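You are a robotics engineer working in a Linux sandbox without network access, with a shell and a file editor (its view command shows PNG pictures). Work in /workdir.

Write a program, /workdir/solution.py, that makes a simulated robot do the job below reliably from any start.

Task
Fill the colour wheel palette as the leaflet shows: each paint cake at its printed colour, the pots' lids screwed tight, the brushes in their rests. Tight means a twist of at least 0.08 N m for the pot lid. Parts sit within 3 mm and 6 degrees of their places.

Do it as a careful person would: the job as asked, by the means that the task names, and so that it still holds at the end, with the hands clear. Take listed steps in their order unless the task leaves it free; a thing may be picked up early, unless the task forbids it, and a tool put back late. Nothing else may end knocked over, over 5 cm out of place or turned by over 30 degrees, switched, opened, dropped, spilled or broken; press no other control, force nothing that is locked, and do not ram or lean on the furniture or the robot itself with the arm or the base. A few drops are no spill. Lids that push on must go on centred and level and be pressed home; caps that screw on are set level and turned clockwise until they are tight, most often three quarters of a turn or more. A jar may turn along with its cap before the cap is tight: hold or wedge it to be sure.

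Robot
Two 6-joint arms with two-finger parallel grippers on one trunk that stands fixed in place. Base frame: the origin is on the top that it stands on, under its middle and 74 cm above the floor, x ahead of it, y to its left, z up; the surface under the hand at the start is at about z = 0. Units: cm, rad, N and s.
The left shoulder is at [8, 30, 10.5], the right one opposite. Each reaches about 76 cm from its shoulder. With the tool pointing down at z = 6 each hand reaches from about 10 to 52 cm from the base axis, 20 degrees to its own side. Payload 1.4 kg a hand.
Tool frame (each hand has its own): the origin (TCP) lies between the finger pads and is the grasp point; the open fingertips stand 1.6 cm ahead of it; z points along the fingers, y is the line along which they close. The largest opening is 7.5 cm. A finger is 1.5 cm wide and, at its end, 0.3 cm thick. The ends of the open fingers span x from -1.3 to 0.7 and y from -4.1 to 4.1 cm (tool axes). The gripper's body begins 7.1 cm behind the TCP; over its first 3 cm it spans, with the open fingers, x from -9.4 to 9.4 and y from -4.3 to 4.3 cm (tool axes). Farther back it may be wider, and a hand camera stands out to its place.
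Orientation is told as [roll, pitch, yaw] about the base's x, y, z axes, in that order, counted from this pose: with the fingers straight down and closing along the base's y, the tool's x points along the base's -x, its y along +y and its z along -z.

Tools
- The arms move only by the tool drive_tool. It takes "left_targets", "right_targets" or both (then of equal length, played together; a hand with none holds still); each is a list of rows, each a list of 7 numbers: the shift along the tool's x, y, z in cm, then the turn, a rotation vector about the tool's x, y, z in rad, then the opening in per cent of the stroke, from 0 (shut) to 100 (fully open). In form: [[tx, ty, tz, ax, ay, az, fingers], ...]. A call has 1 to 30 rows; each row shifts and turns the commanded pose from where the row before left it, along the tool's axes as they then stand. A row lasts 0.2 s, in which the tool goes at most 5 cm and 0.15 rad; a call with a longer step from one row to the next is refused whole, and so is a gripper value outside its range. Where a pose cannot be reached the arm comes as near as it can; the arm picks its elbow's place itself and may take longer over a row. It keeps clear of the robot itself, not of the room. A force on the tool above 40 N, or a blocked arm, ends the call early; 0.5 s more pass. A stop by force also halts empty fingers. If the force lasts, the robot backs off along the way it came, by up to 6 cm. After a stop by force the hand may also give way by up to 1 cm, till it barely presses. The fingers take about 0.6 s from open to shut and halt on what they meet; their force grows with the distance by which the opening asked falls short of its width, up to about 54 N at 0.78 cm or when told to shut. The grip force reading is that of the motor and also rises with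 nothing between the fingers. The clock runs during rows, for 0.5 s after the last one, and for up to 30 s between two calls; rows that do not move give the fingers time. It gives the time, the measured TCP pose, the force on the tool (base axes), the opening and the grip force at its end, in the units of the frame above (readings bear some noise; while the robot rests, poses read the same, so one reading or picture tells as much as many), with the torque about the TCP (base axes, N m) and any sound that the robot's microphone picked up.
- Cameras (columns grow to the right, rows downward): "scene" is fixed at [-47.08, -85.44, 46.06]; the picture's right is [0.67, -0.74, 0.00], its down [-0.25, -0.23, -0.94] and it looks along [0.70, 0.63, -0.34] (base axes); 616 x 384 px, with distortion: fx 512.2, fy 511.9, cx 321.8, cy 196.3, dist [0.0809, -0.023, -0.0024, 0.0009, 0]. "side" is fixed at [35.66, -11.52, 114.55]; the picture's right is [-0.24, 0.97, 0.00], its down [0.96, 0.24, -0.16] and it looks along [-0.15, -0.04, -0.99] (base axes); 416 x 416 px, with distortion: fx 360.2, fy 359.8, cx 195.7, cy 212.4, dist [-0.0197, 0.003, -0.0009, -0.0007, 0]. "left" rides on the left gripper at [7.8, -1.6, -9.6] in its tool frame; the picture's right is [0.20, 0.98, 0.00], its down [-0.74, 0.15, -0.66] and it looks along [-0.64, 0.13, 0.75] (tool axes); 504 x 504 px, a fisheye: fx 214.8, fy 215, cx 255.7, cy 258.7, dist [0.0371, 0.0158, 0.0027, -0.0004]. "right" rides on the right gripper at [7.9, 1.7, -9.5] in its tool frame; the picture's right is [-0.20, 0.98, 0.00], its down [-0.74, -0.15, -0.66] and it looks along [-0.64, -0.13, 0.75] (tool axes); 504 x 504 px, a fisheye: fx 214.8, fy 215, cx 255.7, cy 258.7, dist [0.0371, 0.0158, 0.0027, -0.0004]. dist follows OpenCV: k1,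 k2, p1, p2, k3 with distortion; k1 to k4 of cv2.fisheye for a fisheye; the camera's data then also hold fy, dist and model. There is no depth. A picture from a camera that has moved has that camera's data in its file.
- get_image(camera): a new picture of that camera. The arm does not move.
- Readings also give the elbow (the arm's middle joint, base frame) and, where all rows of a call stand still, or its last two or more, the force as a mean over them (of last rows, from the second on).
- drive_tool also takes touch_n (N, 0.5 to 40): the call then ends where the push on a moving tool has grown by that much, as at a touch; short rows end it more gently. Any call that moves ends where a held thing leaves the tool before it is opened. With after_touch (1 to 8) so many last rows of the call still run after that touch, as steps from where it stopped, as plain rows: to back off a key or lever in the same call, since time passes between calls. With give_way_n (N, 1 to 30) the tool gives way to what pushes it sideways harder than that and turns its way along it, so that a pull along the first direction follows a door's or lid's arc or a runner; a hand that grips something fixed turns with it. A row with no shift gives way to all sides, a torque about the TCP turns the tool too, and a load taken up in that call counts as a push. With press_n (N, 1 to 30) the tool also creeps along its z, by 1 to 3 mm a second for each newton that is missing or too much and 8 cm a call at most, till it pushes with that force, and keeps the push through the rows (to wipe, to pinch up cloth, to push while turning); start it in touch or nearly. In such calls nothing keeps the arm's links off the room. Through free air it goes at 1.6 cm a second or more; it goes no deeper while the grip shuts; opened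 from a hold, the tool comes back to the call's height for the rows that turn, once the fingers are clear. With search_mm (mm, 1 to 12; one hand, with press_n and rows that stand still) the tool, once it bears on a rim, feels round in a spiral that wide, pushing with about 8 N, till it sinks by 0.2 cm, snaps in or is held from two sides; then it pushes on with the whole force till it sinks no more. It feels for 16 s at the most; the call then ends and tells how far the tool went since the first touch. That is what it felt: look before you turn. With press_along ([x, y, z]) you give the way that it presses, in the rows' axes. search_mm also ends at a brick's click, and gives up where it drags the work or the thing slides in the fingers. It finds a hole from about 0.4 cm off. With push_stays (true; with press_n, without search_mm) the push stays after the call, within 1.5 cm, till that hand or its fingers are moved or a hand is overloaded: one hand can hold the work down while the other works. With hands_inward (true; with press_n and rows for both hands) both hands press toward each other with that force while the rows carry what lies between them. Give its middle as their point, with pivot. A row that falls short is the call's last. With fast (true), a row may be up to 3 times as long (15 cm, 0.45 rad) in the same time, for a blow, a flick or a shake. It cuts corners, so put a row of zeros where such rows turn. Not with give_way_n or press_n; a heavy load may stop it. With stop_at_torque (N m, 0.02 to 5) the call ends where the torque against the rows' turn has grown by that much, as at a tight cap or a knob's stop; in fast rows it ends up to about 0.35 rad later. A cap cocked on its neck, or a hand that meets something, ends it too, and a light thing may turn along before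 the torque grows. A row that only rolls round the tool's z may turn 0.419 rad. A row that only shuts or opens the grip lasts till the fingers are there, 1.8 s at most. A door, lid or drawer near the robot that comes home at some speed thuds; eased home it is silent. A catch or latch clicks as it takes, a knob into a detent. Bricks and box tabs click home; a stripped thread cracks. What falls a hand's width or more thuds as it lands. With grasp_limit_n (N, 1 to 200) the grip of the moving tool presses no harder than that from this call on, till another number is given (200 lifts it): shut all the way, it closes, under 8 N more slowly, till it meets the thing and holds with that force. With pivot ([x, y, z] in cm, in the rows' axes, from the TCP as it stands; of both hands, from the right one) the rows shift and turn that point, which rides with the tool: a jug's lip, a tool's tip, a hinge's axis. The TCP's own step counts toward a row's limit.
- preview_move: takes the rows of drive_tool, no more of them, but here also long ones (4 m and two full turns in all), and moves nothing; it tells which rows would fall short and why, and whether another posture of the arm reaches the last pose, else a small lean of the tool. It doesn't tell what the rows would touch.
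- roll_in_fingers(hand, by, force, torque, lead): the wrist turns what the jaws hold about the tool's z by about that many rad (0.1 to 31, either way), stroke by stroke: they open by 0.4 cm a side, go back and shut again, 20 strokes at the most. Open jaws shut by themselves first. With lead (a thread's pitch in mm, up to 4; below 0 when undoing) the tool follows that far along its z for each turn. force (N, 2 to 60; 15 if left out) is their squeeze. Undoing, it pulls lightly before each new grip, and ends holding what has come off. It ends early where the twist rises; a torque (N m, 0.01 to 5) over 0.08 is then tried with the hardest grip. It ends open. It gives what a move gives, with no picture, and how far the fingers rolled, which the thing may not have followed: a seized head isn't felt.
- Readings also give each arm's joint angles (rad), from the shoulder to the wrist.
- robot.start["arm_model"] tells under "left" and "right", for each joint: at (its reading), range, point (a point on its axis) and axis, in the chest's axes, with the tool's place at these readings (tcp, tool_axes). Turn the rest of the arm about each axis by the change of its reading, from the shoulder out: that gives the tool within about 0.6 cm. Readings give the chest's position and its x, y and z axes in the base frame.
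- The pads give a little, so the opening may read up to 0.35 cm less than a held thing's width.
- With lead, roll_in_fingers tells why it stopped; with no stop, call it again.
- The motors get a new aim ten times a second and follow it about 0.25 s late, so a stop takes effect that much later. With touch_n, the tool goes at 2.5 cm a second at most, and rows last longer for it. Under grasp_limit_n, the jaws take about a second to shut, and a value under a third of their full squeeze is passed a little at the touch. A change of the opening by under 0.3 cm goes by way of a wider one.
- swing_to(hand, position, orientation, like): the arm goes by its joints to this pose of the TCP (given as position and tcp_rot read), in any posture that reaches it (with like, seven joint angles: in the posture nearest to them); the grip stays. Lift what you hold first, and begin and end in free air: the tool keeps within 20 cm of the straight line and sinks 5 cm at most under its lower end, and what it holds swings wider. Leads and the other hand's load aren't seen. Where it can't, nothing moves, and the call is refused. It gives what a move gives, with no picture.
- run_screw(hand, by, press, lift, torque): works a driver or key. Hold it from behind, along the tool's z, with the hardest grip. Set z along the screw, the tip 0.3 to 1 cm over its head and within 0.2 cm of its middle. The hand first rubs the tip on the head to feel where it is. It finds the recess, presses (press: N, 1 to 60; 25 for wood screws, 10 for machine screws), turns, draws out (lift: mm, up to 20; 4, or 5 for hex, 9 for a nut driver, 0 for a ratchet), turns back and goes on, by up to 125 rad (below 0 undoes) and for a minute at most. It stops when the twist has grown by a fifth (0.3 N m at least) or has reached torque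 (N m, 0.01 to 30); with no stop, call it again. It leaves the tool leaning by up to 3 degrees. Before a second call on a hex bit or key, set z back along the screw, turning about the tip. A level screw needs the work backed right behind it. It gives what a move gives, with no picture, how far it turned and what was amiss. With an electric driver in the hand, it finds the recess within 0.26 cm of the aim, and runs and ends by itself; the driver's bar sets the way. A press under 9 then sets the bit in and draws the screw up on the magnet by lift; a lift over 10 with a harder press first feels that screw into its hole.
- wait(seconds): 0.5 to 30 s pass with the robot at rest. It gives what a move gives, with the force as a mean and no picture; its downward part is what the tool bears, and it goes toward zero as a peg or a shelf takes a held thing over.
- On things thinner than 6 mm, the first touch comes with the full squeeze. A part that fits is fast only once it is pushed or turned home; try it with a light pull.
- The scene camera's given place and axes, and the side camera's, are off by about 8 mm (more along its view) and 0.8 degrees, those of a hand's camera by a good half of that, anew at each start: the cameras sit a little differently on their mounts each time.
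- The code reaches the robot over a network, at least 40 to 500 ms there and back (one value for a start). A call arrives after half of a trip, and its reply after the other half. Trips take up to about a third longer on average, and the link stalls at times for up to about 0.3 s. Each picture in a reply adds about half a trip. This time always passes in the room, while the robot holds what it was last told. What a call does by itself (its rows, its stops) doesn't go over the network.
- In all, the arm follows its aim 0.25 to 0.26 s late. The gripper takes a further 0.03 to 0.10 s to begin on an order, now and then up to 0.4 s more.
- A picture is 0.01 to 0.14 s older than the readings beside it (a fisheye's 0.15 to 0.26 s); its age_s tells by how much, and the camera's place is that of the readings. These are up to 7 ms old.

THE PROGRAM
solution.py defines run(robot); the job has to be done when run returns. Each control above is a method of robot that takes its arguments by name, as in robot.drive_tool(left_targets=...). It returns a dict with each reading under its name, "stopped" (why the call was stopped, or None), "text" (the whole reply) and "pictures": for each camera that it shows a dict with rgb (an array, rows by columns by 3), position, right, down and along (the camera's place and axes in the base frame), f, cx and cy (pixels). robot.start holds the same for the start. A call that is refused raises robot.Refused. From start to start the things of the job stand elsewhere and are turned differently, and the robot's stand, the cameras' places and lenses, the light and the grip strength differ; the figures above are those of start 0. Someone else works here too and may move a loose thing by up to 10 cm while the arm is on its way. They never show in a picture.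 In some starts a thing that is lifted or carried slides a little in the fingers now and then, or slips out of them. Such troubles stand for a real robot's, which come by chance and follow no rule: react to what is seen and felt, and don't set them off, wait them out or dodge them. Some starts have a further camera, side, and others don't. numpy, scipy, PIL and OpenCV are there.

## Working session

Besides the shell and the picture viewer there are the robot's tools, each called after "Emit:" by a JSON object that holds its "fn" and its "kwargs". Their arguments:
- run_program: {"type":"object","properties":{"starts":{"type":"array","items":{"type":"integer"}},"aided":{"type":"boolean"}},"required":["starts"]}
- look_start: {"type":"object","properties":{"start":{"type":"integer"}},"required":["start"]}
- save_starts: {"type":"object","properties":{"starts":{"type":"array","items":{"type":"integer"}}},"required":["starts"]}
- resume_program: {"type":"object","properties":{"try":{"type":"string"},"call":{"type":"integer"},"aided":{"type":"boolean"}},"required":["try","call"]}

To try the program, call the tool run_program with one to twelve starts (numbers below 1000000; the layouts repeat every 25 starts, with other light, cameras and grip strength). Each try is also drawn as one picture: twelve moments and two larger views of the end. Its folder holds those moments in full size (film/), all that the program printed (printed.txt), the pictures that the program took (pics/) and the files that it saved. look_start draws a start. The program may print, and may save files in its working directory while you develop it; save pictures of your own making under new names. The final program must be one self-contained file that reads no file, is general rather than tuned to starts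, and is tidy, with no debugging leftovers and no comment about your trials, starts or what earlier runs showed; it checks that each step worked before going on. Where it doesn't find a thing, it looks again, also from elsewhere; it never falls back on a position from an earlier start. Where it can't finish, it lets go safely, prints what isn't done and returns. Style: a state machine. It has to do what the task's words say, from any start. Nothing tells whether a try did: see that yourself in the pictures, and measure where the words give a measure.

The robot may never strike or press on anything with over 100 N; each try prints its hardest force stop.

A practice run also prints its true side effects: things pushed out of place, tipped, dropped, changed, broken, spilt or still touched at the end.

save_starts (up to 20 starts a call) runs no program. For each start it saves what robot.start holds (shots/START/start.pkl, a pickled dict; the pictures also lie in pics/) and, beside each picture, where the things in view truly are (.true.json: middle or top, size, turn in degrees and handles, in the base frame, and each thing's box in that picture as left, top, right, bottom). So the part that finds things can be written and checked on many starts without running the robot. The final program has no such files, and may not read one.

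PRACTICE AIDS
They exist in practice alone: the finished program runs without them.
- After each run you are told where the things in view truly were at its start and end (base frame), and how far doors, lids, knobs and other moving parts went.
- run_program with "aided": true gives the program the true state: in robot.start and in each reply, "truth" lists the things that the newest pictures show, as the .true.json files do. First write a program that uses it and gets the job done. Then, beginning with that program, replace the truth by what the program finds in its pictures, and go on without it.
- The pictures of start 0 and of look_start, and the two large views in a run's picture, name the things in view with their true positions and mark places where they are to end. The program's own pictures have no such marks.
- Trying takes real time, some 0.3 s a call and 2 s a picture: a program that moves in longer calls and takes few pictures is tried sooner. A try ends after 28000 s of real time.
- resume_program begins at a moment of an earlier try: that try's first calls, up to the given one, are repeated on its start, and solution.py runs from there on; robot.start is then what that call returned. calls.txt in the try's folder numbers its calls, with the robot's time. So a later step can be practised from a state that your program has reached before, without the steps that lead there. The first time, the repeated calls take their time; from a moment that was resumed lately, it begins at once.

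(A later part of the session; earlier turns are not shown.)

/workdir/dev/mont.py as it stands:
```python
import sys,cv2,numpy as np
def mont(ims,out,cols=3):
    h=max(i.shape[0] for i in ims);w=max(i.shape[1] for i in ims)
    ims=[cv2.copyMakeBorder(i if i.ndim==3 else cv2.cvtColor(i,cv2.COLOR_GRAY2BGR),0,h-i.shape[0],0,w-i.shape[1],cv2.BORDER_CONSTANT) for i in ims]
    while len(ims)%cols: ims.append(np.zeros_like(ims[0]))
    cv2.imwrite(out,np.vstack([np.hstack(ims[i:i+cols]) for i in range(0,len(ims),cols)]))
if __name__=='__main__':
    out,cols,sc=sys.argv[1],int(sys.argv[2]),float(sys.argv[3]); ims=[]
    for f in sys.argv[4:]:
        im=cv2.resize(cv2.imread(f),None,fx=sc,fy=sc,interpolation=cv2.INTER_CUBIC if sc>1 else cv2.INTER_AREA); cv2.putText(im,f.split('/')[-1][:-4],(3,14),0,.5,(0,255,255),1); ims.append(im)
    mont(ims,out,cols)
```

```bash
cd /workdir && cat src/d_vision.py src/h_finding.py src/i_parts.py
```

```text
# ------------------------------------------------------------------ pictures

class View:
    """A picture of a hand's camera, with the poses of the camera and the tool."""

    def __init__(self, picture, side, linkage, joints, opening):
        self.side, self.joints, self.opening = side, joints, opening
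        self.aim(linkage)
        self.focal = np.array([picture["f"], picture["fy"]], float)
        self.middle = np.array([picture["cx"], picture["cy"]], float)
        self.dist = np.asarray(picture["dist"], float)
        self.rgb = cv2.GaussianBlur(np.asarray(picture["rgb"], np.float32), (0, 0), 0.7)

    def aim(self, linkage):
        self.tool = linkage.tool(self.joints)
        self.camera = self.tool @ linkage.mount

    @property
    def eye(self):
        return self.camera[:3, 3]

    def pixels(self, points):
        local = (points - self.eye) @ self.camera[:3, :3]
        off = np.hypot(local[..., 0], local[..., 1]) + 1e-9
        angle = np.minimum(np.arctan2(off, local[..., 2]), 1.6)
        bent = angle * np.polyval(np.r_[self.dist[::-1], 1.0], angle ** 2)
        return self.middle + self.focal * local[..., :2] * (bent / off)[..., None]

    def colours(self, pixels):
        listed = np.asarray(pixels, np.float32).reshape(-1, 2)
        padded = np.resize(listed, (math.ceil(len(listed) / 512) or 1, 512, 2))
        found = cv2.remap(self.rgb, padded, None, cv2.INTER_CUBIC)
        return np.maximum(found.reshape(-1, 3)[:len(listed)], 0).reshape(pixels.shape[:-1] + (3,))

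    def framed(self, points):
        return in_frame(self.camera, points)

    def shows(self, points, margin=0.15):
        """Which points lie in the picture and not behind the hand."""
        into_tool = inv(self.tool)
        return self.framed(points) & past_hand(carry(into_tool, self.eye), carry(into_tool, points),
                                               self.opening, margin)


def in_frame(camera, points):
    return unit(points - camera[:3, 3]) @ camera[:3, 2] > math.cos(1.05)


def past_hand(eye, points, opening, margin):
    """Which points the hand leaves in sight; all is given in the tool's frame."""
    rays, inner = points - eye, opening / 2 - margin
    shown = np.ones(points.shape[:-1], bool)
    for axis, level in ((0, FINGER_FRONT + margin), (1, inner), (1, -inner)):
        share = (level - eye[axis]) / np.where(rays[..., axis] == 0, 1e-9, rays[..., axis])
        x, y, z = np.moveaxis(eye + rays * share[..., None], -1, 0)
        finger = ((x < FINGER_FRONT + margin + 0.01) & (z < FINGER_END + margin)
                  & (x > np.interp(z, *FINGER_BACK) - margin) & (abs(y) > inner - 0.01)
                  & (abs(y) < inner + np.interp(z, *FINGER_THICK) + 2 * margin))
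        body = (axis == 0) & (z < -4.0) & (abs(y) < 8.5)
        shown &= ~((finger | body) & (share > 0) & (share < 1))
    return shown


class Fit:
    """A pose found in a picture, with the share and number of its edges that the picture bears out."""

    def __init__(self, place, share=0.0, count=0, spread=None):
        self.place, self.share, self.count = place, share, count
        self.spread = np.full(6, np.inf) if spread is None else spread


def edge_candidates(view, points, along, inward, reach, bright):
    """Steps in colour across each model edge: their distances and strengths, and the lines' normals."""
    pixels = view.pixels(points)
    tangent = unit(view.pixels(points + 0.02 * along) - pixels)
    normal = tangent[:, ::-1] * (1, -1)
    normal *= np.where(((view.pixels(points + 0.02 * inward) - pixels) * normal).sum(1) < 0, -1, 1)[:, None]
    offsets = np.arange(-reach - 1, reach + 3.1, 0.5)
    line = pixels[:, None] + offsets[:, None] * normal[:, None]
    colour = sum(view.colours(line + s * tangent[:, None]) for s in (-1.2, 0, 1.2)) / 3
    change = (colour[:, 2:] - colour[:, :-2]) / (colour[:, 1:-1].mean(2, keepdims=True) / 2
                                                 + colour.mean((1, 2), keepdims=True) / 2 + 20)
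    level = change.mean(2)
    step = level if bright else np.hypot(level, 1.2 * norm(change - level[..., None]))
    before, here, after = step[:, :-6], step[:, 1:-5], step[:, 2:-4]
    peak = (here > before) & (here >= after) & (here > (0.012 if bright else 0.018))
    distance = offsets[2:-6] + 0.25 * (before - after) / np.minimum(before - 2 * here + after, -1e-6)
    strength = peak * np.minimum(here / (0.06 if bright else 0.12), 1.0)
    if not bright:
        own = unit(np.median(colour[:, -4:], axis=(0, 1)) + 10)
        strength *= 0.25 + 0.75 * np.exp(-(norm(unit(colour[:, 6:-2] + 10) - own) / 0.2) ** 2)
    return pixels, normal, np.where(peak, distance, 0.0), strength


def fit_shape(view, shape, start, slack, blockers=None, reach=6.0, prior=None, margin=0.15):
    """Move a shape from its start till its edges lie on those of the picture.

    slack tells how far it may well be off the prior pose, along and about its own axes.
    """
    prior = start if prior is None else prior
    stiffness = np.diag(1.0 / np.square(slack))
    place, scales = start, [reach * 0.6 ** k for k in range(6) if reach * 0.6 ** k > 2.2] + [2.0, 2.0]
    for scale in scales:
        rows = shape.edges(carry(inv(place), view.eye))
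        points = carry(place, rows[:, 0])
        shown = view.shows(points, margin) if margin is not None else view.framed(points)
        if blockers is not None:
            shown &= ~blockers.hide(view.eye, points)
        if shown.sum() < 10:
            return Fit(start)
        rows, points = rows[shown], points[shown]
        pixels, normal, distance, strength = edge_candidates(
            view, points, rows[:, 1] @ place[:3, :3].T, rows[:, 2] @ place[:3, :3].T,
            math.ceil(scale), shape.bright)
        slope = np.stack([((view.pixels(points + 0.01 * axis) - pixels) * normal).sum(1) / 0.01
                          for axis in place[:3, :3].T], 1)
        jacobian = np.c_[slope, np.cross(rows[:, 0], slope)]
        astray, step = between(prior, place), np.zeros(6)
        for width in scale * np.array([0.7, 0.55, 0.45, 0.4]):
            left = distance - (jacobian @ step)[:, None]
            liking = strength * np.exp(-0.5 * (left / width) ** 2)
            best = liking.argmax(1), np.arange(len(left))
            left, liking = left.T[best], liking.T[best]
            weighted = jacobian.T * liking / width ** 2
            hessian = weighted @ jacobian + stiffness
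            step += np.linalg.solve(hessian, weighted @ left - stiffness @ (astray + step))
        place = nudged(place, step)
    good = (abs(left) < 0.9) & (liking > 0.05)
    return Fit(place, good.mean(), int(good.sum()), np.sqrt(np.diag(np.linalg.inv(hessian))))


def edge_steps(view, shape, starts, blockers=None, margin=0.15):
    """For many like poses: the step in colour across each edge, whether it shows, and its pixel."""
    middle = starts[len(starts) // 2]
    rows = shape.edges(carry(inv(middle), view.eye))
    if blockers is not None:
        rows = rows[~blockers.hide(view.eye, carry(middle, rows[:, 0]))]
    rows = rows[::max(1, len(rows) // 200)]
    points = carry(starts, rows[:, 0])
    pixels = view.pixels(points)
    normal = unit(view.pixels(carry(starts, rows[:, 0] + 0.02 * rows[:, 1])) - pixels)[..., ::-1] * (1, -1)
    inward = view.pixels(carry(starts, rows[:, 0] + 0.02 * rows[:, 2])) - pixels
    normal *= np.sign((inward * normal).sum(-1))[..., None]
    inside, outside = view.colours(pixels + 1.3 * normal), view.colours(pixels - 1.3 * normal)
    change = (inside - outside) / ((inside + outside).mean(-1, keepdims=True) / 2 + 20)
    step = np.clip((change.mean(-1) if shape.bright else norm(change) / 2) / 0.15, -0.5, 1)
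    return step, view.shows(points, margin) if margin is not None else view.framed(points), pixels


def likeliest(view, shape, starts, blockers=None, keep=3, margin=0.15):
    """Of many like poses, those few that lay a shape's edges on the strongest steps in colour."""
    step, shown, pixels = edge_steps(view, shape, starts, blockers, margin)
    score = (step * shown).sum(1) / (shown.sum(1) + 0.2 * shown.shape[1] + 1)
    chosen = []
    for k in np.argsort(-score):
        if all(norm(pixels[k] - pixels[j]).sum() > 3 * shown.shape[1] for j in chosen):
            chosen.append(k)
            if len(chosen) == keep:
                break
    return starts[chosen]


def spread_round(place, **ranges):
    """Poses on a grid about a pose: x, y, z, yaw and so on, each as (farthest, step) in its axes."""
    axes = []
    for name in ("x", "y", "z", "roll", "pitch", "yaw"):
        farthest, step = ranges.get(name, (0, 1))
        axes.append(step * np.arange(-round(farthest / step), round(farthest / step) + 1))
    grid = np.array(list(itertools.product(*axes)), float)
    return place @ pose(grid[:, :3], turn(grid[:, 3:]))



# ------------------------------------------------------------------ finding the palette and the leaflet

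class Overhead:
    """A picture redrawn as from above, for things at one height."""

    STEP = 0.2

    def __init__(self, view, height, coarsest=0.3):
        steps = np.arange(-50, 50, self.STEP)
        rough = view.eye * (1, 1, 0) + np.stack(np.meshgrid(steps[::10], steps[::10], [height]), -1)[:, :, 0]
        seen = rough[self.usable(view, rough, coarsest)]
        low, high = (seen.min(0) - 3, seen.max(0) + 3) if len(seen) else (view.eye - 6, view.eye + 6)
        axes = [np.arange(low[k], high[k], self.STEP) for k in (0, 1)]
        self.points = np.stack(np.meshgrid(*axes, [height]), -1)[:, :, 0]
        self.shown = self.usable(view, self.points, coarsest)
        self.rgb = cv2.remap(view.rgb, view.pixels(self.points).astype(np.float32), None, cv2.INTER_LINEAR)

    @staticmethod
    def usable(view, points, coarsest):
        return view.shows(points) & (grain(view.eye, points) < coarsest)

    def offsets(self, reach):
        """A square of offsets as complex numbers, to draw a pattern on."""
        steps = self.STEP * np.arange(-round(reach / self.STEP), round(reach / self.STEP) + 1)
        return steps + 1j * steps[:, None]

    @staticmethod
    def match(field, pattern):
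        """The mean of a complex field times a pattern, round each point."""
        pattern = pattern / abs(pattern).sum()
        (a, b), (c, d) = [[cv2.filter2D(part.astype(np.float32), -1, piece.astype(np.float32))
                           for piece in (pattern.real, pattern.imag)] for part in (field.real, field.imag)]
        return a - d + 1j * (b + c)

    def peaks(self, score, least, apart, most):
        size = 2 * round(apart / self.STEP) + 1
        score = np.where(self.shown, score, 0).astype(np.float32)
        found = np.argwhere((score >= cv2.dilate(score, np.ones((size, size)))) & (score > least))
        return sorted(map(tuple, found), key=lambda at: -score[at])[:most]


def grain(eye, points):
    """The cm of table that a pixel covers."""
    rays = points - eye
    far = norm(rays)
    return far / 215 / np.sqrt(np.maximum(-rays[..., 2] / far, 1e-3))


def best_fit(view, shape, starts, slack, blockers=None, reach=6.0, keep=3):
    fits = [fit_shape(view, shape, start, slack, blockers, reach)
            for start in likeliest(view, shape, starts, blockers, keep)]
    return max(fits, key=lambda fit: fit.share * fit.count / (fit.count + 10))


PALETTE_SLACK = [2.0, 2.0, 1.0, 0.06, 0.06, 0.08]


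def is_palette(fit):
    return fit.share > 0.58 and fit.count > 120


def search_palette(view, blockers=None):
    """Find the palette anywhere in a picture, by the hues that go round its wheel."""
    above = Overhead(view, BOARD_TOP)
    hue = above.rgb @ np.exp(2j * math.pi * np.arange(3) / 3) / (above.rgb.sum(-1) + 30) * above.shown
    offsets = above.offsets(4.6)
    score = above.match(hue, np.conj(offsets) / (abs(offsets) + 1e-6) * (abs(abs(offsets) - 3.85) < 0.7))
    for at in above.peaks(abs(score), 0.05, 4.0, 2):
        wheel = flat(*above.points[at][:2], 0.0, -np.angle(score[at]) - 0.1)
        starts = spread_round(wheel, x=(1.2, 0.3), y=(1.2, 0.3), yaw=(0.3, 0.025)) @ flat(*-WHEEL)
        fit = best_fit(view, PALETTE, starts, PALETTE_SLACK, blockers, 9.0)
        if is_palette(fit):
            return fit
    return None


def follow_palette(view, place, blockers=None):
    """Find the palette near where it was, or else anywhere in the picture."""
    fit = fit_shape(view, PALETTE, place, PALETTE_SLACK, blockers, 6.0)
    if fit.share < 0.72:
        starts = spread_round(place, x=(2.4, 0.3), y=(2.4, 0.3), yaw=(0.06, 0.03))
        fit = max(fit, best_fit(view, PALETTE, starts, PALETTE_SLACK, blockers, 9.0), key=lambda f: f.share)
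    return fit if is_palette(fit) else search_palette(view, blockers)


def behind_palette(palette):
    """The middle of the palette's far edge, with y pointing away from the robot."""
    away = flat(0, 0, 0, 0.0 if palette[:2, 1] @ palette[:2, 3] > 0 else math.pi)
    return palette @ away @ flat(0, BOARD_HALF[1])


def search_leaflet(views, palette, farthest):
    """Find the leaflet that stands behind the palette; all pictures have their say."""
    place = behind_palette(palette) @ flat(0, 5.0)
    for ranges in (dict(x=(12, 6), y=(farthest, 0.25), yaw=(0.14, 0.02)), dict(x=(24, 0.25)),
                   dict(x=(0.6, 0.2), y=(0.6, 0.2), yaw=(0.03, 0.01))):
        starts = spread_round(place, **ranges)
        steps, shown = np.concatenate([edge_steps(view, LEAFLET, starts)[:2] for view in views], -1)
        score = (steps * shown).sum(1) / (shown.sum(1) + 60)
        place = starts[score.argmax()]
    return place if score.max() > 0.55 else None


# ------------------------------------------------------------------ finding the parts

def edge_field(above):
    """The direction of the edges in an overhead picture, as doubled angles, at most 1 long."""
    level = np.log(above.rgb + 15)
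    across, along = [cv2.Sobel(level, cv2.CV_32F, 1 - k, k) / 8 for k in (0, 1)]
    field = ((across + 1j * along) ** 2).sum(-1)
    return field / (cv2.dilate(abs(field), np.ones((3, 3))) + 0.001) * above.shown


def outline_guesses(view, kind, floor):
    """Poses at which a picture shows the outline of a part's top."""
    above = Overhead(view, floor + kind.height, 0.22)
    lines = kind.shape.lines[kind.shape.lines[:, 0, 2] > kind.height - 0.1]
    points, normals = lines[:, 0] @ (1, 1j, 0), lines[:, 2] @ (1, 1j, 0)
    field, offsets = edge_field(above), above.offsets(abs(points).max() + 0.4)
    yaws = np.radians(np.arange(0, 180, 12)) if kind is SPONGE else np.zeros(1)
    scores = []
    for spin in np.exp(1j * yaws):
        near = np.exp(-(abs(offsets[..., None] - spin * points) / 0.16) ** 2)
        scores.append(above.match(field, (near * np.conj(spin * normals) ** 2).sum(-1)).real)
    best = np.argmax(scores, 0)
    return [flat(*above.points[at][:2], floor, yaws[best[at]]) for at in above.peaks(np.max(scores, 0), 0.35, 1.5, 30)]


def brush_guesses(view, height):
    """Poses at which a picture shows a dark green bar."""
    above = Overhead(view, height, 0.22)
    red, green, blue = np.moveaxis(np.log(above.rgb + 12), -1, 0)
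    field = np.clip(green - 0.75 * red - 0.25 * blue, -0.2, 0.3) * above.shown
    offsets, yaws, scores = above.offsets(6.5), np.radians(np.arange(0, 180, 5)), []
    for spin in np.exp(-1j * yaws):
        along, across = abs((offsets * spin).real), abs((offsets * spin).imag)
        sides = [above.match(field, (along < 6) * ((across < 0.35) * 1.0 - (abs((offsets * spin).imag - s) < 0.35))).real
                 for s in (1.15, -1.15)]
        scores.append(np.minimum(*sides))
    best = np.argmax(scores, 0)
    return [flat(*above.points[at][:2], height, yaws[best[at]]) for at in above.peaks(np.max(scores, 0), 0.03, 1.4, 6)]


def refit(view, kind, place, blockers, rough=False):
    """Fit a part that rests at about the given pose."""
    if kind is BRUSH:
        starts = spread_round(place, x=(4.0, 0.25), yaw=(0.05, 0.025)) if rough else \
            spread_round(place, x=(1.0, 0.25), y=(0.9, 0.15), yaw=(0.05, 0.025))
        ends = [starts, starts @ flat(0, 0, 0, math.pi)][:1 + rough]
        return max([best_fit(view, kind.shape, s, [1.0, 0.4, 0.3, 0.001, 0.01, 0.08], blockers, 4.0, 1) for s in ends],
                   key=lambda fit: fit.share + bristle_sign(view, fit.place))
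    starts = spread_round(place, yaw=(0.8 * (kind is POT), 0.1)) if rough else \
        spread_round(place, x=(1.2, 0.2), y=(1.2, 0.2), z=(0.6, 0.6))
    slack = [0.5, 0.5, 0.25 if rough else 0.5, 0.01, 0.01, 0.001 if kind.round else 0.2]
    return best_fit(view, kind.shape, starts, slack, blockers, 4.0, 1 if rough else 3)


def bristle_sign(view, place):
    """How much less green a brush is at its ferrule than at the like place of its other end."""
    points = carry(place, np.outer(np.linspace(5.6, 8.0, 7), (1, 0, 0)) * np.array([1, -1])[:, None, None])
    red, green, _ = np.moveaxis(np.log(view.colours(view.pixels(points)) + 12), -1, 0)
    tint = np.where(view.shows(points), green - red, 0.08).mean(1)
    return tint[1] - tint[0]


def colour_of(view, kind, place, blockers):
    """A part's colour against that of the table round it: brightness, red over green, blue over green."""
    if kind is BRUSH:
        face = np.outer(np.linspace(-6, 4.5, 22), (1, 0, 0))
    else:
        radii, height = ((1.9, 2.05), 3.6) if kind is POT else ((0.4, 0.8, 1.15), kind.height)
        face = np.concatenate([outline(r, r, r)[0] for r in radii]) + height * UP
    aside = np.array([5.5, 7.0] if kind is BRUSH else [2.0, 3.0, 4.5]) + kind.width / 2
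    ground = np.concatenate([outline(r, r, r, 0.8)[0] for r in aside]) + place[:3, 3] * (1, 1, 0)
    ground = view.colours(view.pixels(ground[view.shows(ground, 0.4) & ~blockers.hide(view.eye, ground, 0.3)])) + 8
    wood = (ground[:, 0] > 1.08 * ground[:, 1]) & (ground[:, 1] > 1.05 * ground[:, 2])
    face = carry(place, face)
    face = view.colours(view.pixels(face[view.shows(face)])) + 8
    if len(face) < 8 or wood.sum() < max(8, 0.35 * len(wood)):
        return None
    red, green, blue = np.log(np.median(face, 0) / np.median(ground[wood], 0))
    return np.array([(red + green + blue) / 3, red - green, blue - green])


class Spot:
    """A loose part that was seen somewhere; a fallen one may lie in any way, also on the palette."""

    def __init__(self, kind, place, colour, coarse):
        self.kind, self.place, self.colour, self.coarse = kind, place, colour, coarse
        self.weight, self.trust, self.fallen = coarse ** -2, 1.0, False

    @property
    def middle(self):
        return carry(self.place, self.kind.middle)

    def solids(self):
        return self.kind.shape.solids_at(self.place)

    def unlike(self, name):
        return norm((self.colour - self.kind.colours[name]) / (0.2 if self.kind is CAKE else 0.3, 0.075, 0.075))

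    def merge(self, other):
        if other.coarse < 1.4 * self.coarse:
            self.place, self.coarse = other.place, other.coarse
        self.colour = np.average([self.colour, other.colour], 0, [self.weight, other.weight])
        self.weight, self.trust = self.weight + other.weight, min(self.trust + 1, 2.5)


def detect(view, blockers):
    """All parts that a picture shows standing on the table."""
    guesses = [(kind, place) for kind in (CAKE, LID, POT, DISH, SPONGE) for place in outline_guesses(view, kind, 0.0)]
    guesses += [(BRUSH, place) for place in brush_guesses(view, STAND_HEIGHT)]
    found, spots = [], []
    for kind, place in guesses:
        middle = carry(place, kind.middle)[None]
        colour = colour_of(view, kind, place, blockers)
        if colour is None or blockers.gap(middle)[0] < 1.0 or blockers.hide(view.eye, middle + 0.8 * UP)[0]:
            continue
        spot = Spot(kind, place, colour, grain(view.eye, middle[0]))
        if min(map(spot.unlike, kind.colours)) < 3.6:
            fit = refit(view, kind, place, blockers, True)
            if fit.share > 0.64 and fit.count > 30:
                spot.place = level(fit.place, place[2, 3])
                found.append((fit.share + 0.2 * (kind is POT), spot))
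    for _, spot in sorted(found, key=lambda item: -item[0]):
        taken = Solids([item for other in spots for item in other.solids()])
        top = spot.place[:3, 3] + spot.kind.height * UP
        if taken.gap(spot.middle[None])[0] > 0.8 and not taken.hide(view.eye, top[None], -0.2)[0]:
            spots.append(spot)
    return spots


def fit_seated(view, kind, seat, blockers):
    """Fit a part that is taken to sit in its place, with no more than its play there."""
    starts = spread_round(seat, x=(0.2, 0.1), y=(0.2, 0.1))
    slack = [0.3 if kind is BRUSH else 0.1, 0.1, 0.12 if kind is LID else 0.05, 0.005, 0.005, 0.01]
    return max([fit_shape(view, kind.shape, start, slack, blockers, 2.5, seat)
                for start in likeliest(view, kind.shape, starts, blockers, 2)], key=lambda fit: fit.share)


def fit_fallen(view, kind, starts, blockers, keep=3):
    """Fit a part that may lie in any way."""
    slack = [1.0, 0.5, 0.4, 0.001, 0.08, 0.08] if kind is BRUSH else [0.5] * 3 + [0.15, 0.15, 0.001 if kind.round else 0.15]
    return best_fit(view, kind.shape, starts, slack, blockers, 4.0, keep)


def fit_askew(view, kind, seat, blockers):
    """Fit a part that has caught on the rim of its place."""
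    middle = pose(kind.middle)
    leans = [(0.0, 0.0)] + [(tilt * math.cos(way), tilt * math.sin(way))
                            for tilt in (0.17, 0.36) for way in np.arange(8) * math.pi / 4]
    if kind is BRUSH:
        leans = [(0.0, tilt) for tilt in (-0.1, 0.0, 0.1)]
    around = spread_round(seat @ middle @ flat(0, 0, 0.5), x=(1.2, 0.2), y=(1.2, 0.2))
    return max([fit_fallen(view, kind, around @ pose(rotation=turn((*lean, 0.0))) @ inv(middle), blockers, 1)
                for lean in leans], key=lambda fit: fit.share)
```

```bash
cd /workdir && cat dev/hooks.py dev/lib.py dev/sh.py dev/ed.py
```

```text
import pickle as _pk, time as _tm, traceback as _tb, copy as _cp
class Logged:
    def __init__(s,r): s._r=r; s.log=[]; s.start=r.start; s.Refused=r.Refused; s.n=0; s.t=0; s.log.append(('start',{},s._cl(r.start)))
    def _cl(s,r): return {k:(v if k!='pictures' else {c:{a:b for a,b in p.items() if a!='rgb'} for c,p in v.items()}) for k,v in r.items()}
    def __getattr__(s,n):
        f=getattr(s._r,n)
        def g(**kw):
            t=_tm.time(); r=f(**kw); s.n+=1; s.t=r.get('time_s',s.t); s.log.append((n,kw,s._cl(r)|{'real':_tm.time()-t,'at':t,'n':s.n})); return r
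        return g
def _snap(job):
    def pl(x):
        if isinstance(x,Kind): return ('kind',[k for k in 'CAKE DISH SPONGE BRUSH POT LID'.split() if globals()[k] is x][0])
        if isinstance(x,Arm): return ('arm',x.side)
        return x
    ob=lambda o:None if o is None else {k:(_cp.deepcopy(pl(v)) if k!='under' else None) for k,v in o.__dict__.items()}
    sc=job.scene
    return dict(palette=sc.palette,leaflet=sc.leaflet,stand=sc.stand,cleared=list(sc.cleared),parts=[ob(p) for p in sc.parts],spots=[ob(s) for s in sc.spots],
        arms={s:{k:_cp.deepcopy(pl(v)) for k,v in a.__dict__.items() if k not in('robot','nominal','linkage')}|dict(lens=a.linkage.lens,errors=a.linkage.errors) for s,a in job.arms.items()},
        arm=job.arm.side,part=None if job.part is None else sc.parts.index(job.part),spot=ob(job.spot),spot_i=sc.spots.index(job.spot) if job.spot in sc.spots else None,move=ob(job.move),local=job.palette,looks=job.looks,
        points=job.points if _snap.first else None,unseen=None if job.unseen is None else job.unseen.astype('f2'))
_snap.first=True
_STATES='find_palette calibrate find_leaflet take_stock search choose_part reach grasp carry align insert release set_down check screw recover finish rethink inspect'.split()+globals().get('_MORE',[])
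def run(robot):
    robot=Logged(robot);job=Job(robot);t=_tm.time();tr=open('trace.txt','w')
    def T(*a): print(robot.n,round(robot.t),*a,file=tr,flush=True)
    globals()['_T']=T
    np.set_printoptions(precision=3,suppress=True,linewidth=200)
    for name in _STATES:
        def wrap(name=name,f=getattr(job,name)):
            robot.log.append(('state',dict(name=name,n=robot.n,snap=_snap(job)),None));_snap.first=job.points is None
            T(name,job.part and job.part.name,job.arm.side)
            job.verdict=None
            try: r=f()
            except Exception as e: T('   !!',repr(e));raise
            finally:
                if job.verdict: T('   verdict',job.part.name,*[np.round(x,2) for x in job.verdict])
            if name=='choose_part' and r==job.reach: T('   plan',job.part.name,job.move.arm.side,'final',job.move.final,'cost',round(job.move.cost,1),'pitch',round(math.degrees(math.asin((flat(0,0,0,-job.move.way)@job.move.grip)[0,2]))),job.spot.middle)
            if name=='grasp': T('   opening',job.arm.opening,between(inv(job.move.grip),job.arm.hold))
            return r
        setattr(job,name,wrap)
    look=Arm.look
    def lk(arm):
        v=look(arm);robot.log.append(('view',dict(side=arm.side,joints=arm.joints,opening=arm.opening,hold=_cp.deepcopy(arm.hold) if arm.kind else None,n=robot.n),None));return v
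    Arm.look=lk
    drive=Arm.drive
    def dr(arm,rows,**k):
        q0=arm.joints
        try: return drive(arm,rows,**k)
        finally: robot.log.append(('note',dict(side=arm.side,q0=q0,q=arm.joints,aim=arm.aim,sense=arm.sense,leads=arm.leads.copy(),n=robot.n),None))
    Arm.drive=dr
    settle=Arm.settle
    def st(arm,goal,point,*a,**k):
        b=between(goal,arm.tool@point);n=robot.n;settle(arm,goal,point,*a,**k);T('   settle',b[:3],'->',between(goal,arm.tool@point),robot.n-n)
    Arm.settle=st
    tl=job.turn_lid
    def turn_lid(*a):
        r=tl(*a);T('   turned',round(r,1),job.arm.twist);return r
    job.turn_lid=turn_lid
    sl,sp=job.see_load,job.see_palette
    def see_load(view):
        h=job.arm.hold;r=sl(view);T('   load',between(h,job.arm.hold));return r
    def see_palette(view,*a):
        p=job.scene.palette;r=sp(view,*a);T('   palette',between(p,r),'' if job.arm.kind is None else between(r@job.part.seat@job.move.turn,view.tool@job.arm.hold));return r
    job.see_load,job.see_palette=see_load,see_palette
    try:
        if '_prepare' in globals(): _prepare(job)
        job.run()
    except Exception: _tb.print_exc()
    finally:
        _pk.dump(robot.log,open('log.pkl','wb'))
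        print('real',round(_tm.time()-t),'cpu',round(_tm.process_time()),'calls',robot.n,'pics',sum(n=='get_image' for n,_,_ in robot.log))
import sys,glob,pickle,json,time; sys.path.insert(0,'/workdir/dev')
for _f in sorted(glob.glob('/workdir/src/[a-z]_*.py')): exec(compile(open(_f).read(),_f,'exec'))
import geo
from mont import mont
from xlib import rpy
np.set_printoptions(linewidth=200,suppress=True,precision=3)
def draw(v,items,box=None,s=2,gam=.8):
    x0,y0,x1,y1=box or (0,0,504,340)
    im=cv2.resize((255*(np.clip(v.rgb,0,255)[max(y0,0):y1,max(x0,0):x1,::-1]/255)**gam).astype('u1'),None,fx=s,fy=s,interpolation=cv2.INTER_CUBIC)
    for sh,T in items:
        P=carry(T,sh.edges(carry(inv(T),v.eye))[:,0])
        for u in v.pixels(P): cv2.circle(im,tuple(((u-[max(x0,0),max(y0,0)]+.5)*s-.5).round().astype(int).tolist()),1 if s>=2 else 0,(0,0,255),-1)
    return im
def around(v,p,r=45):
    u=v.pixels(np.array(p,float)).astype(int); return (u[0]-r,u[1]-r,u[0]+r,u[1]+r)
def rawviews(run):
    L=pickle.load(open(run+'/log.pkl','rb'));fs=[f for f in sorted(glob.glob(run+'/pics/*.png')) if '/000_' not in f];out=[];last=L[0][2];K={s:Linkage(s) for s in SIDES}
    for n,kw,r in L:
        if n in('drive_tool','wait','roll_in_fingers'): last=r
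        if n=='get_image':
            p=geo.load(fs[len(out)]);s=kw['camera']
            v=View(p,s,K[s],K[s].joints(reading_pose(last,s)),last[s+'_opening']);v.read=last;v.pic=p;v.file=fs[len(out)];out.append(v)
    return L[0][2],out,K
def allviews(run):
    tr,Tp,L=pickle.load(open('/workdir/dev/all.pkl','rb'))[run];out=[]
    for d in L: v=View.__new__(View);v.__dict__.update(d);out.append(v)
    return tr,Tp,out
def look(v,p,half=4.5,n=400,gam=.7,items=(),raw=True):
    p=np.array(p,float);z=unit(p-v.eye);x=unit(np.cross(z,UP));y=np.cross(z,x);g=np.linspace(-half,half,n)
    uv=v.pixels(p+g[None,:,None]*x+g[:,None,None]*y).astype('f4')
    im=cv2.remap(np.asarray(v.pic['rgb'],'f4') if raw else v.rgb,uv,None,cv2.INTER_LANCZOS4);im=(255*(np.clip(im,0,255)[...,::-1]/255)**gam).astype('u1').copy()
    for sh,T in items:
        P=carry(T,sh.edges(carry(inv(T),v.eye))[:,0] if hasattr(sh,'edges') else sh)-v.eye;P=P*(norm(p-v.eye)/(P@z))[:,None]
        for a,b in zip(P@x,P@y): cv2.circle(im,(int(round((a+half)/2/half*(n-1))),int(round((b+half)/2/half*(n-1)))),1,(0,0,255),-1)
    return im
def save(ims,cols=4): mont(ims,'/workdir/v/a.png',cols)
def ortho(v,T,x0,x1,y0,y1,z,s=40,gam=.7,grid=1):
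    a,b=np.meshgrid(np.arange(x0,x1,1/s),np.arange(y1,y0,-1/s));P=carry(T,np.stack([a,b,a*0+z],-1))
    im=cv2.remap(np.asarray(v.pic['rgb'],'f4'),v.pixels(P).astype('f4'),None,cv2.INTER_LANCZOS4);im=(255*(np.clip(im,0,255)[...,::-1]/255)**gam).astype('u1').copy()
    if grid:
        for x in range(math.ceil(x0),math.ceil(x1),grid):
            cv2.putText(im,str(x),(int((x-x0)*s)-6,12),0,.4,(0,0,255),1)
            for y in range(math.ceil(y0),math.ceil(y1),grid): cv2.circle(im,(int((x-x0)*s),int((y1-y)*s)),1,(0,0,255),-1)
        for y in range(math.ceil(y0),math.ceil(y1),grid): cv2.putText(im,str(y),(0,int((y1-y)*s)+4),0,.4,(0,0,255),1)
    return im
def jobviews(run):
    run='/workdir/runs/'+run;st,V,K=rawviews(run);J=pickle.load(open(run+'/job.pkl','rb'))
    for s in K: K[s].lens=J['link'][s][0];K[s].set_errors(J['link'][s][1])
    for v in V: v.aim(K[v.side])
    sc=Scene();sc.palette=J['palette'];sc.leaflet=J['leaflet']
    L=pickle.load(open(run+'/log.pkl','rb'));tr={}
    for n,kw,r in L:
        for t in (r or {}).get('truth',[]): tr[t['name'],tuple(t['centre'])]=t
    return sc,V,K,list(tr.values())
class Run:
    """a logged run: views (aimed by the calibration of the next state snapshot), snapshots, notes"""
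    def __init__(s,name):
        s.dir=glob.glob('/workdir/runs/'+name+'*')[0];s.L=L=pickle.load(open(s.dir+'/log.pkl','rb'))
        fs=[f for f in sorted(glob.glob(s.dir+'/pics/*.png')) if '/000_' not in f];s.states=[kw for n,kw,r in L if n=='state'];s.notes=[kw for n,kw,r in L if n=='note']
        s.V=[];st=None;last=None;s.calls={r['n']:(n,kw,r) for n,kw,r in L if r and 'n' in r};s.fs=fs
        for n,kw,r in L:
            if n=='state': st=kw
            if n=='get_image': last=r
            if n=='view': s.V.append(dict(kw,state=st,file=fs[len(s.V)],truth=last.get('truth',[]),t=last.get('time_s')))
        s.byn={v['n']:k for k,v in enumerate(s.V)}
    def link(s,side,snap=None):
        a=(snap or s.states[-1]['snap'])['arms'][side];K=Linkage(side);K.lens=a['lens'];K.set_errors(a['errors']);return K
    def view(s,k):
        d=s.V[k];p=geo.load(d['file']);v=View(p,d['side'],s.link(d['side']),d['joints'],d['opening']);v.pic=p;v.d=d;v.hold=d['hold'];v.snap=d['state']['snap'];return v
    def at(s,n): return s.view(s.byn[n])
    def scene(s,snap):
        sc=Scene();sc.palette,sc.leaflet,sc.stand,sc.cleared=snap['palette'],snap['leaflet'],snap['stand'],list(snap['cleared'])
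        for p,d in zip(sc.parts,snap['parts']): p.__dict__.update({k:v for k,v in d.items() if k not in('kind','under')})
        for d in snap['spots']: o=Spot.__new__(Spot);o.__dict__.update(d);o.kind=globals()[d['kind'][1]];sc.spots.append(o)
        return sc
def after(R,n):
    "the snapshot of the first state that begins after call n"
    return next(s['snap'] for s in R.states if s['n']>=n)
def closeup(R,n,half=5,overlay=True,size=500,slack=None):
    v=R.at(n);sn=v.snap;sc=R.scene(sn);p=sc.parts[sn['part']];items=[]
    f=follow_palette(v,sc.palette,Solids(sc.seated()+([] if v.hold is None else p.kind.shape.solids_at(v.tool@v.hold))));P=f.place if f else sc.palette
    nx=after(R,n)['arms'][v.side]
    T=v.tool@nx['hold'] if v.hold is not None else P@p.seat@sn['move']['turn']
    if v.hold is not None: T=fit_shape(v,p.kind.shape,T,slack or [.2,.2,.2,.03,.03,.03]).place
    if overlay: items=[(PALETTE,P),(p.kind.shape,T)]
    im=look(v,carry(T,p.kind.middle),half,size,items=items);cv2.putText(im,'%d %s'%(n,p.name),(5,18),0,.6,(0,255,255),2);return im
import re,sys
def show(r,a,b,step=4,skip=('settle','choose_part','carry','align','search','recover')):
    k=0
    for l in open('/workdir/runs/%s/trace.txt'%r):
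        n=int(l.split()[0])
        if not a<=n<=b or any(w in l for w in skip): continue
        if 'tot' in l:
            k+=1
            M=float(re.search(r'M \[.*?, .*?, (.*?)\]',l)[1])
            if k%step and not(.13<abs(M)<.4): continue
            l=re.sub(r'lag \[.*?\]','',l)
        if 'palette' in l and l.count('[')>1: l=re.sub(r'palette \[.*?\]','pal',l)
        print(re.sub(r' +',' ',l.rstrip())[:130])
if __name__=='__main__': show(sys.argv[1],*map(int,sys.argv[2:]))
def sub(f,a,b):
    f='/workdir/src/'+f;s=open(f).read();assert s.count(a)==1,(f,s.count(a),a);open(f,'w').write(s.replace(a,b))
def cut(f,a,b,new):
    "replace from the start of a up to the start of b"
    f='/workdir/src/'+f;s=open(f).read();assert s.count(a)==1,(f,s.count(a),a);i=s.index(a);j=len(s) if b is None else s.index(b,i+1);open(f,'w').write(s[:i]+new+s[j:])
```

```bash
cd /workdir && cat src/e_kinematics.py src/f_paths.py
```

```text
# ------------------------------------------------------------------ the arms' geometry

SIDES = {"right": 1, "left": -1}
SHOULDER, UPPER_ARM, FOREARM, FOREARM_BEND = (2.066, 0.0, 10.435), 26.422, 25.158, -0.2408
WRIST, HAND = 7.347, (4.404, 0.0, 16.66)
JOINT_WEIGHTS = np.array([35.0, 35.0, 30.0, 18.0, 14.0, 7.0])


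def link_frames(joints):
    """Frames of the upper arm, forearm, wrist and tool, seen from the arm's foot."""
    q = np.moveaxis(np.asarray(joints, float), -1, 0)
    upper = pose(rotation=about(2, q[0])) @ pose(SHOULDER, about(1, q[1]))
    fore = upper @ pose(UPPER_ARM * UP, about(1, q[2] + FOREARM_BEND))
    wrist = fore @ pose(FOREARM * UP, about(1, q[3] - FOREARM_BEND))
    return upper, fore, wrist, wrist @ pose(WRIST * UP, about(0, q[4]) @ about(2, q[5])) @ pose(HAND)


def solve_joints(tool):
    """Joint angles, elbow up, for tool poses seen from the arm's foot; nan where out of reach."""
    knuckle = tool[..., :3, 3] - tool[..., :3, :3] @ np.array(HAND)
    swing = np.arctan2(knuckle[..., 1], knuckle[..., 0])
    m = about(2, -swing) @ tool[..., :3, :3]
    lean = np.arctan2(m[..., 0, 2], m[..., 2, 2]) % (2 * math.pi)
    out = norm(knuckle[..., :2]) - SHOULDER[0] - WRIST * np.sin(lean)
    up = knuckle[..., 2] - SHOULDER[2] - WRIST * np.cos(lean)
    cosine = (out ** 2 + up ** 2 - UPPER_ARM ** 2 - FOREARM ** 2) / (2 * UPPER_ARM * FOREARM)
    bend = np.arccos(np.where(abs(cosine) <= 1, cosine, np.nan))
    lift = np.arctan2(out, up) - np.arctan2(FOREARM * np.sin(bend), UPPER_ARM + FOREARM * np.cos(bend))
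    elbow = bend - FOREARM_BEND
    return np.stack([swing, lift, elbow, lean - lift - elbow, -np.arcsin(np.clip(m[..., 1, 2], -1, 1)),
                     np.arctan2(m[..., 1, 0], m[..., 1, 1])], -1)


class Linkage:
    """An arm as it truly stands: its readings are off by what the pictures show."""

    DOUBT = np.r_[[0.025] * 6, [0.3] * 3, [0.012] * 3, [0.008] * 3]

    def __init__(self, side):
        sign = SIDES[side]
        self.foot = flat(6.0, -30.0 * sign)
        self.low = np.array([-2.58 if sign > 0 else -3.01, -1.53, 0.04, -1.53, -1.53, -2.05])
        self.high = np.array([3.01 if sign > 0 else 2.58, 2.05, 3.05, 1.53, 1.53, 2.05])
        self.lens = pose((7.8, 1.64 * sign, -9.65),
                         turn((-0.515, -0.633, 1.69) if sign > 0 else (-0.599, -0.488, 1.304)))
        self.barred = []
        self.set_errors(np.zeros(len(self.DOUBT)))

    def set_errors(self, errors):
        """Offsets of the joints, of the foot, and of the camera's bearing."""
        self.errors, self.offsets = errors, errors[:6]
        self.base = nudged(self.foot, errors[6:12])
        self.mount = pose(rotation=turn(errors[12:])) @ self.lens

    def frames(self, joints):
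        return [self.base @ frame for frame in link_frames(joints + self.offsets)]

    def tool(self, joints):
        return self.frames(joints)[-1]

    def joints(self, tool):
        return solve_joints(inv(self.base) @ tool) - self.offsets

    def room(self, joints):
        """How far the joints are from a stop, the arm's own axis or a barred posture; below zero if out of reach."""
        leans = np.cumsum(joints[..., 1:4], -1) + (0.0, FOREARM_BEND, 0.0)
        outward = np.sin(leans) @ (UPPER_ARM, FOREARM, WRIST) + SHOULDER[0]
        stops = np.minimum(joints - self.low, self.high - joints).min(-1)
        for posture in self.barred:
            stops = np.minimum(stops, (norm((joints - posture) * JOINT_WEIGHTS) - 2.5) / 20.0)
        return np.nan_to_num(np.minimum(stops, (outward - 4.0) / 20.0), nan=-1.0)


def reading_pose(reply, side):
    roll, pitch, yaw = reply[side + "_tcp_rot"]
    return pose(reply[side + "_position"], about(2, yaw) @ about(1, pitch) @ about(0, roll) @ TOOL_DOWN)


class Sighting:
    """Some points of the palette, and where the camera saw them at some joint readings."""

    def __init__(self, view, place):
        points = PALETTE.edges(carry(inv(place), view.eye))[:, 0]
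        points = points[view.shows(carry(place, points))]
        chosen = [points[0]]
        for _ in range(7):
            chosen.append(points[norm(points[:, None] - np.array(chosen)).min(1).argmax()])
        self.side, self.joints, self.points = view.side, view.joints, np.array(chosen)
        self.rays = unit(carry(inv(view.camera) @ place, self.points))

    def misfit(self, linkage, place):
        camera = linkage.tool(self.joints) @ linkage.mount
        return unit(carry(inv(camera) @ place, self.points)) - self.rays


def calibrate(linkages, sightings, palette, moves):
    """Set the arms' errors so that all sightings agree; the palette was moved before those listed.

    Gives the misfit that is left, in pixels, and the palette's last pose.
    """
    count = len(Linkage.DOUBT)
    spells = np.searchsorted(sorted(moves), np.arange(len(sightings)), "right")

    def misfit(values):
        for k, side in enumerate(SIDES):
            linkages[side].set_errors(values[k * count:(k + 1) * count] * Linkage.DOUBT)
        places = [flat(x, y, 0.0, yaw) for x, y, yaw in values[2 * count:].reshape(-1, 3)]
        seen = np.array([s.misfit(linkages[s.side], places[k]) for s, k in zip(sightings, spells)]) / 0.004
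        tamed = seen / (1 + np.square(seen).mean((1, 2), keepdims=True)) ** 0.25
        return np.r_[tamed.ravel(), values[:2 * count]]

    start = np.r_[np.zeros(2 * count), np.tile([*palette[:2, 3], yaw_of(palette)], len(moves) + 1)]
    values = least_squares(misfit, start, max_nfev=25, xtol=1e-4, ftol=1e-4).x
    left = math.sqrt(3 * np.square(misfit(values)[:-2 * count]).mean())
    return left, flat(values[-3], values[-2], 0.0, values[-1])


def explain(linkages, sightings, palette, moves):
    """Calibrate; where the sightings disagree, see whether a move of the palette between two explains it."""
    left, place = calibrate(linkages, sightings, palette, moves)
    if left > 1.3:
        less, move = min((calibrate(linkages, sightings, palette, moves + [k])[0], k)
                         for k in range(1, len(sightings)) if k not in moves)
        if less < 0.65 * left:
            moves.append(move)
        left, place = calibrate(linkages, sightings, palette, moves)
    return left, place


def find_lens(views, lens):
    """The camera's true place on the hand, from the outline of the open fingers."""
    found = []
    for view in views:
        shape = finger_shape(view.opening)
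        start = view.camera @ inv(lens)
        starts = likeliest(view, shape, spread_round(start, x=(1.2, 0.2), y=(1.2, 0.15), z=(1.2, 0.3)), margin=None)
        fits = [fit_shape(view, shape, s, [0.5] * 3 + [0.004] * 3, reach=5, margin=None) for s in starts]
        best = max(fits, key=lambda fit: fit.share)
        found.append((best.share, between(lens, inv(best.place) @ view.camera)))
    good = max(share for share, _ in found) - 0.15
    return nudged(lens, np.median([step for share, step in found if share >= good], axis=0))


# ------------------------------------------------------------------ keeping clear

class Setback(Exception):
    """A step did not go as it should."""


FIXTURES = [(np.eye(4), 6.1, 6.1, 6.1, 0.0, 4.5), (np.eye(4), 5.0, 5.0, 5.0, 0.0, 9.5),
            (pose(8.0 * UP, about(1, -0.3)), 3.0, 3.0, 3.0, 0.0, 70.0)]
FIXTURES += [item for y in (-30.0, 30.0) for item in ((flat(6.0, y), 3.7, 10.0, 0.0, 0.0, 0.3),
                                                      (flat(6.0, y), 4.6, 4.6, 4.6, 0.0, 13.0))]
KEEP_OUTS = [(flat(6.0, y), 4.4, 11.0, 0.5, 0.0, 6.7) for y in (-30.0, 30.0)]
LOW_THINGS = (np.eye(4), 200.0, 200.0, 0.0, 0.0, 4.0)


def finger_balls(opening):
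    balls = []
    for z in (1.47, 1.1, 0.6, 0.0, -0.8, -1.7, -2.8, -4.0, -5.4):
        radius, back = np.interp(z, *FINGER_THICK) / 2, np.interp(z, *FINGER_BACK)
        count = math.ceil((FINGER_FRONT - back) / max(0.55, 3.2 * radius)) + 1
        balls += [(x, side * (opening / 2 + radius), z, radius) for side in (1, -1)
                  for x in np.linspace(back + radius, FINGER_FRONT - radius, count)]
    return np.array(balls)


class Body:
    """An arm as balls (x, y, z, radius) that ride on its links, with what it holds."""

    UPPER = np.array([(0, 0, z, radius) for z, radius in ((13, 4.3), (17.5, 4.5), (22, 5.2), (26.4, 5.8))])
    FORE = np.array([(0.245 * z - 6.2, 0, z, 5.0) for z in (1.5, 6, 11, 16, 21, 25.2)])
    WRIST = np.array([(-5.0, 0, 7.3, 4.0), (-7.5, 0, 7.3, 4.0), (0, 0, 4.0, 4.0)])
    RAIL = [(x, y, -7.4, 2.3) for x in (-7.6, -4.4, -1.0) for y in (-2.6, 0.0, 2.6)]
    BARREL = [(-4.4, 0, z, 3.7) for z in (-10.5, -13.5, -16.7)]

    def __init__(self, linkage, opening, load=None):
        self.linkage = linkage
        aside = linkage.lens[1, 3]
        camera = [(8.4, aside * 1.05, -10.3, 1.9), (5.0, aside * 0.8, -11.0, 1.3), (1.8, aside * 0.5, -11.4, 1.5)]
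        held = np.zeros((0, 4)) if load is None else np.c_[load, np.zeros(len(load))]
        self.groups = (self.UPPER, self.FORE, self.WRIST,
                       np.concatenate([self.RAIL, self.BARREL, camera, finger_balls(opening), held]))
        self.radii = np.concatenate([group[:, 3] for group in self.groups])

    def centres(self, joints):
        frames = self.linkage.frames(joints)
        return np.concatenate([carry(f, group[:, :3]) for f, group in zip(frames, self.groups)], -2)

    def solids(self, joints):
        """The arm as a few upright cans, for the other arm to keep clear of."""
        big = self.radii > 1.0
        return [(pose(centre), radius, radius, radius, -radius, radius)
                for centre, radius in zip(self.centres(joints)[big], self.radii[big])]

    def gaps(self, joints, solids):
        """Each ball's gap to the solids, the table and the arm's own upper link."""
        centres = self.centres(joints)
        gaps = np.minimum(solids.gap(centres, 10.0), centres[..., 2])
        hand = len(self.UPPER) + len(self.FORE) + len(self.WRIST)
        local = carry(inv(self.linkage.frames(joints)[0]), centres[..., hand:, :])
        from_shoulder = norm(local) - 5.8
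        local[..., 2] -= np.clip(local[..., 2], 0.0, UPPER_ARM)
        gaps[..., hand:] = np.minimum(gaps[..., hand:], np.minimum(norm(local) - 4.4, from_shoulder))
        return gaps - self.radii

    def clearance(self, joints, solids):
        return self.gaps(joints, solids).min(-1)


JOINT_MARGIN = 0.05


def moved_joints(linkage, joints, shift):
    """Joints for a shift of the tool; where the wrist is at its stop, the tool leans instead."""
    found = linkage.joints(shifted(linkage.tool(joints), shift))
    return np.clip(found, linkage.low + JOINT_MARGIN, linkage.high - JOINT_MARGIN)


def waypoints(linkage, joints, other):
    """Postures above a posture and drawn in from it, also swung round to another one's side."""
    outward = (linkage.tool(joints)[:3, 3] - linkage.base[:3, 3]) * (1, 1, 0)
    radius, found = norm(outward), []
    for rise, limits in ((2, (0, 99)), (4, (0, 99)), (7, (0, 99)), (3, (0, radius - 4)), (6, (0, radius - 9)),
                         (5, (24, 32)), (9, (24, 32)), (8, (18, 21)), (12, (18, 21)), (8, (12, 14))):
        change = np.clip(radius, *limits) - radius
        via = moved_joints(linkage, joints, unit(outward) * change + rise * UP)
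        found += [via, np.r_[other[0], via[1:]]]
    return [via for via in found if linkage.room(via) > 0]


def steps_between(a, b):
    return np.linspace(a, b, int(norm((b - a) * JOINT_WEIGHTS) / 1.2) + 4)


def shortest_way(nodes, clear):
    """The shortest clear way from the first posture to the second, by way of any others."""
    costs = norm((nodes[:, None] - nodes) * JOINT_WEIGHTS) + 8.0
    checked = set()
    while True:
        lengths, before = dijkstra(costs, indices=0, return_predecessors=True)
        if not np.isfinite(lengths[1]):
            return None
        order = [1]
        while order[0]:
            order.insert(0, before[order[0]])
        for a, b in zip(order, order[1:]):
            if (a, b) not in checked and not clear(steps_between(nodes[a], nodes[b])).all():
                costs[a, b] = costs[b, a] = np.inf
                break
            checked.add((a, b))
        else:
            return list(nodes[order[1:]])


def groped_way(start, goal, clear):
    """Postures on a way out of a tight spot, found by growing a tree of random steps from each end."""
    random = np.random.default_rng(0)
    trees = [[start]], [[goal]]

    def reach(tree, target):
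        branch = tree[norm((np.array([way[-1] for way in tree]) - target) * JOINT_WEIGHTS).argmin()]
        steps = steps_between(branch[-1], target)
        free = np.r_[clear(steps), False].argmin()
        if free == len(steps):
            tree.append(branch + [target])
        elif free > 2 and clear(steps_between(branch[-1], steps[free - 2])).all():
            tree.append(branch + [steps[free - 2]])
        return free == len(steps)

    for count in range(1500):
        tree, other = trees[count % 2], trees[1 - count % 2]
        target = tree[random.integers(len(tree))][-1] + random.normal(size=6) * random.uniform(1, 9) / JOINT_WEIGHTS
        if reach(tree, target) and reach(other, target):
            return tree[-1][1:] + other[-1][1:-1]
    return []


def find_route(body, start, goal, solids, lower_solids):
    """A clear way for the arm as a list of joint angles; if need be, a tighter one past fewer solids."""
    linkage = body.linkage
    ends = linkage.tool(np.array([start, goal]))[:, :3, 3]
    least_room = min(JOINT_MARGIN, linkage.room(start), linkage.room(goal)) - 1e-6

    def test(obstacles, margin, slope):
        end_gaps = body.gaps(np.array([start, goal]), obstacles)

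        def clear(joints):
            away = norm(linkage.tool(joints)[:, None, :3, 3] - ends)
            needed = np.minimum((end_gaps - 0.25 + slope * away[..., None]).min(1), margin)
            return (body.gaps(joints, obstacles) > needed).all(1) & (linkage.room(joints) > least_room)
        return clear

    vias = np.array(waypoints(linkage, start, goal) + waypoints(linkage, goal, start)).reshape(-1, 6)
    for clear in (test(solids, 1.8, 0.2), test(lower_solids, 1.4, 0.12)):
        route = shortest_way(np.r_[[start, goal], vias[clear(vias)]], clear)
        if route is not None:
            return route
    route = shortest_way(np.array([start, goal] + groped_way(start, goal, clear)), clear)
    if route is None:
        raise Setback("no clear way for the arm")
    return route
```

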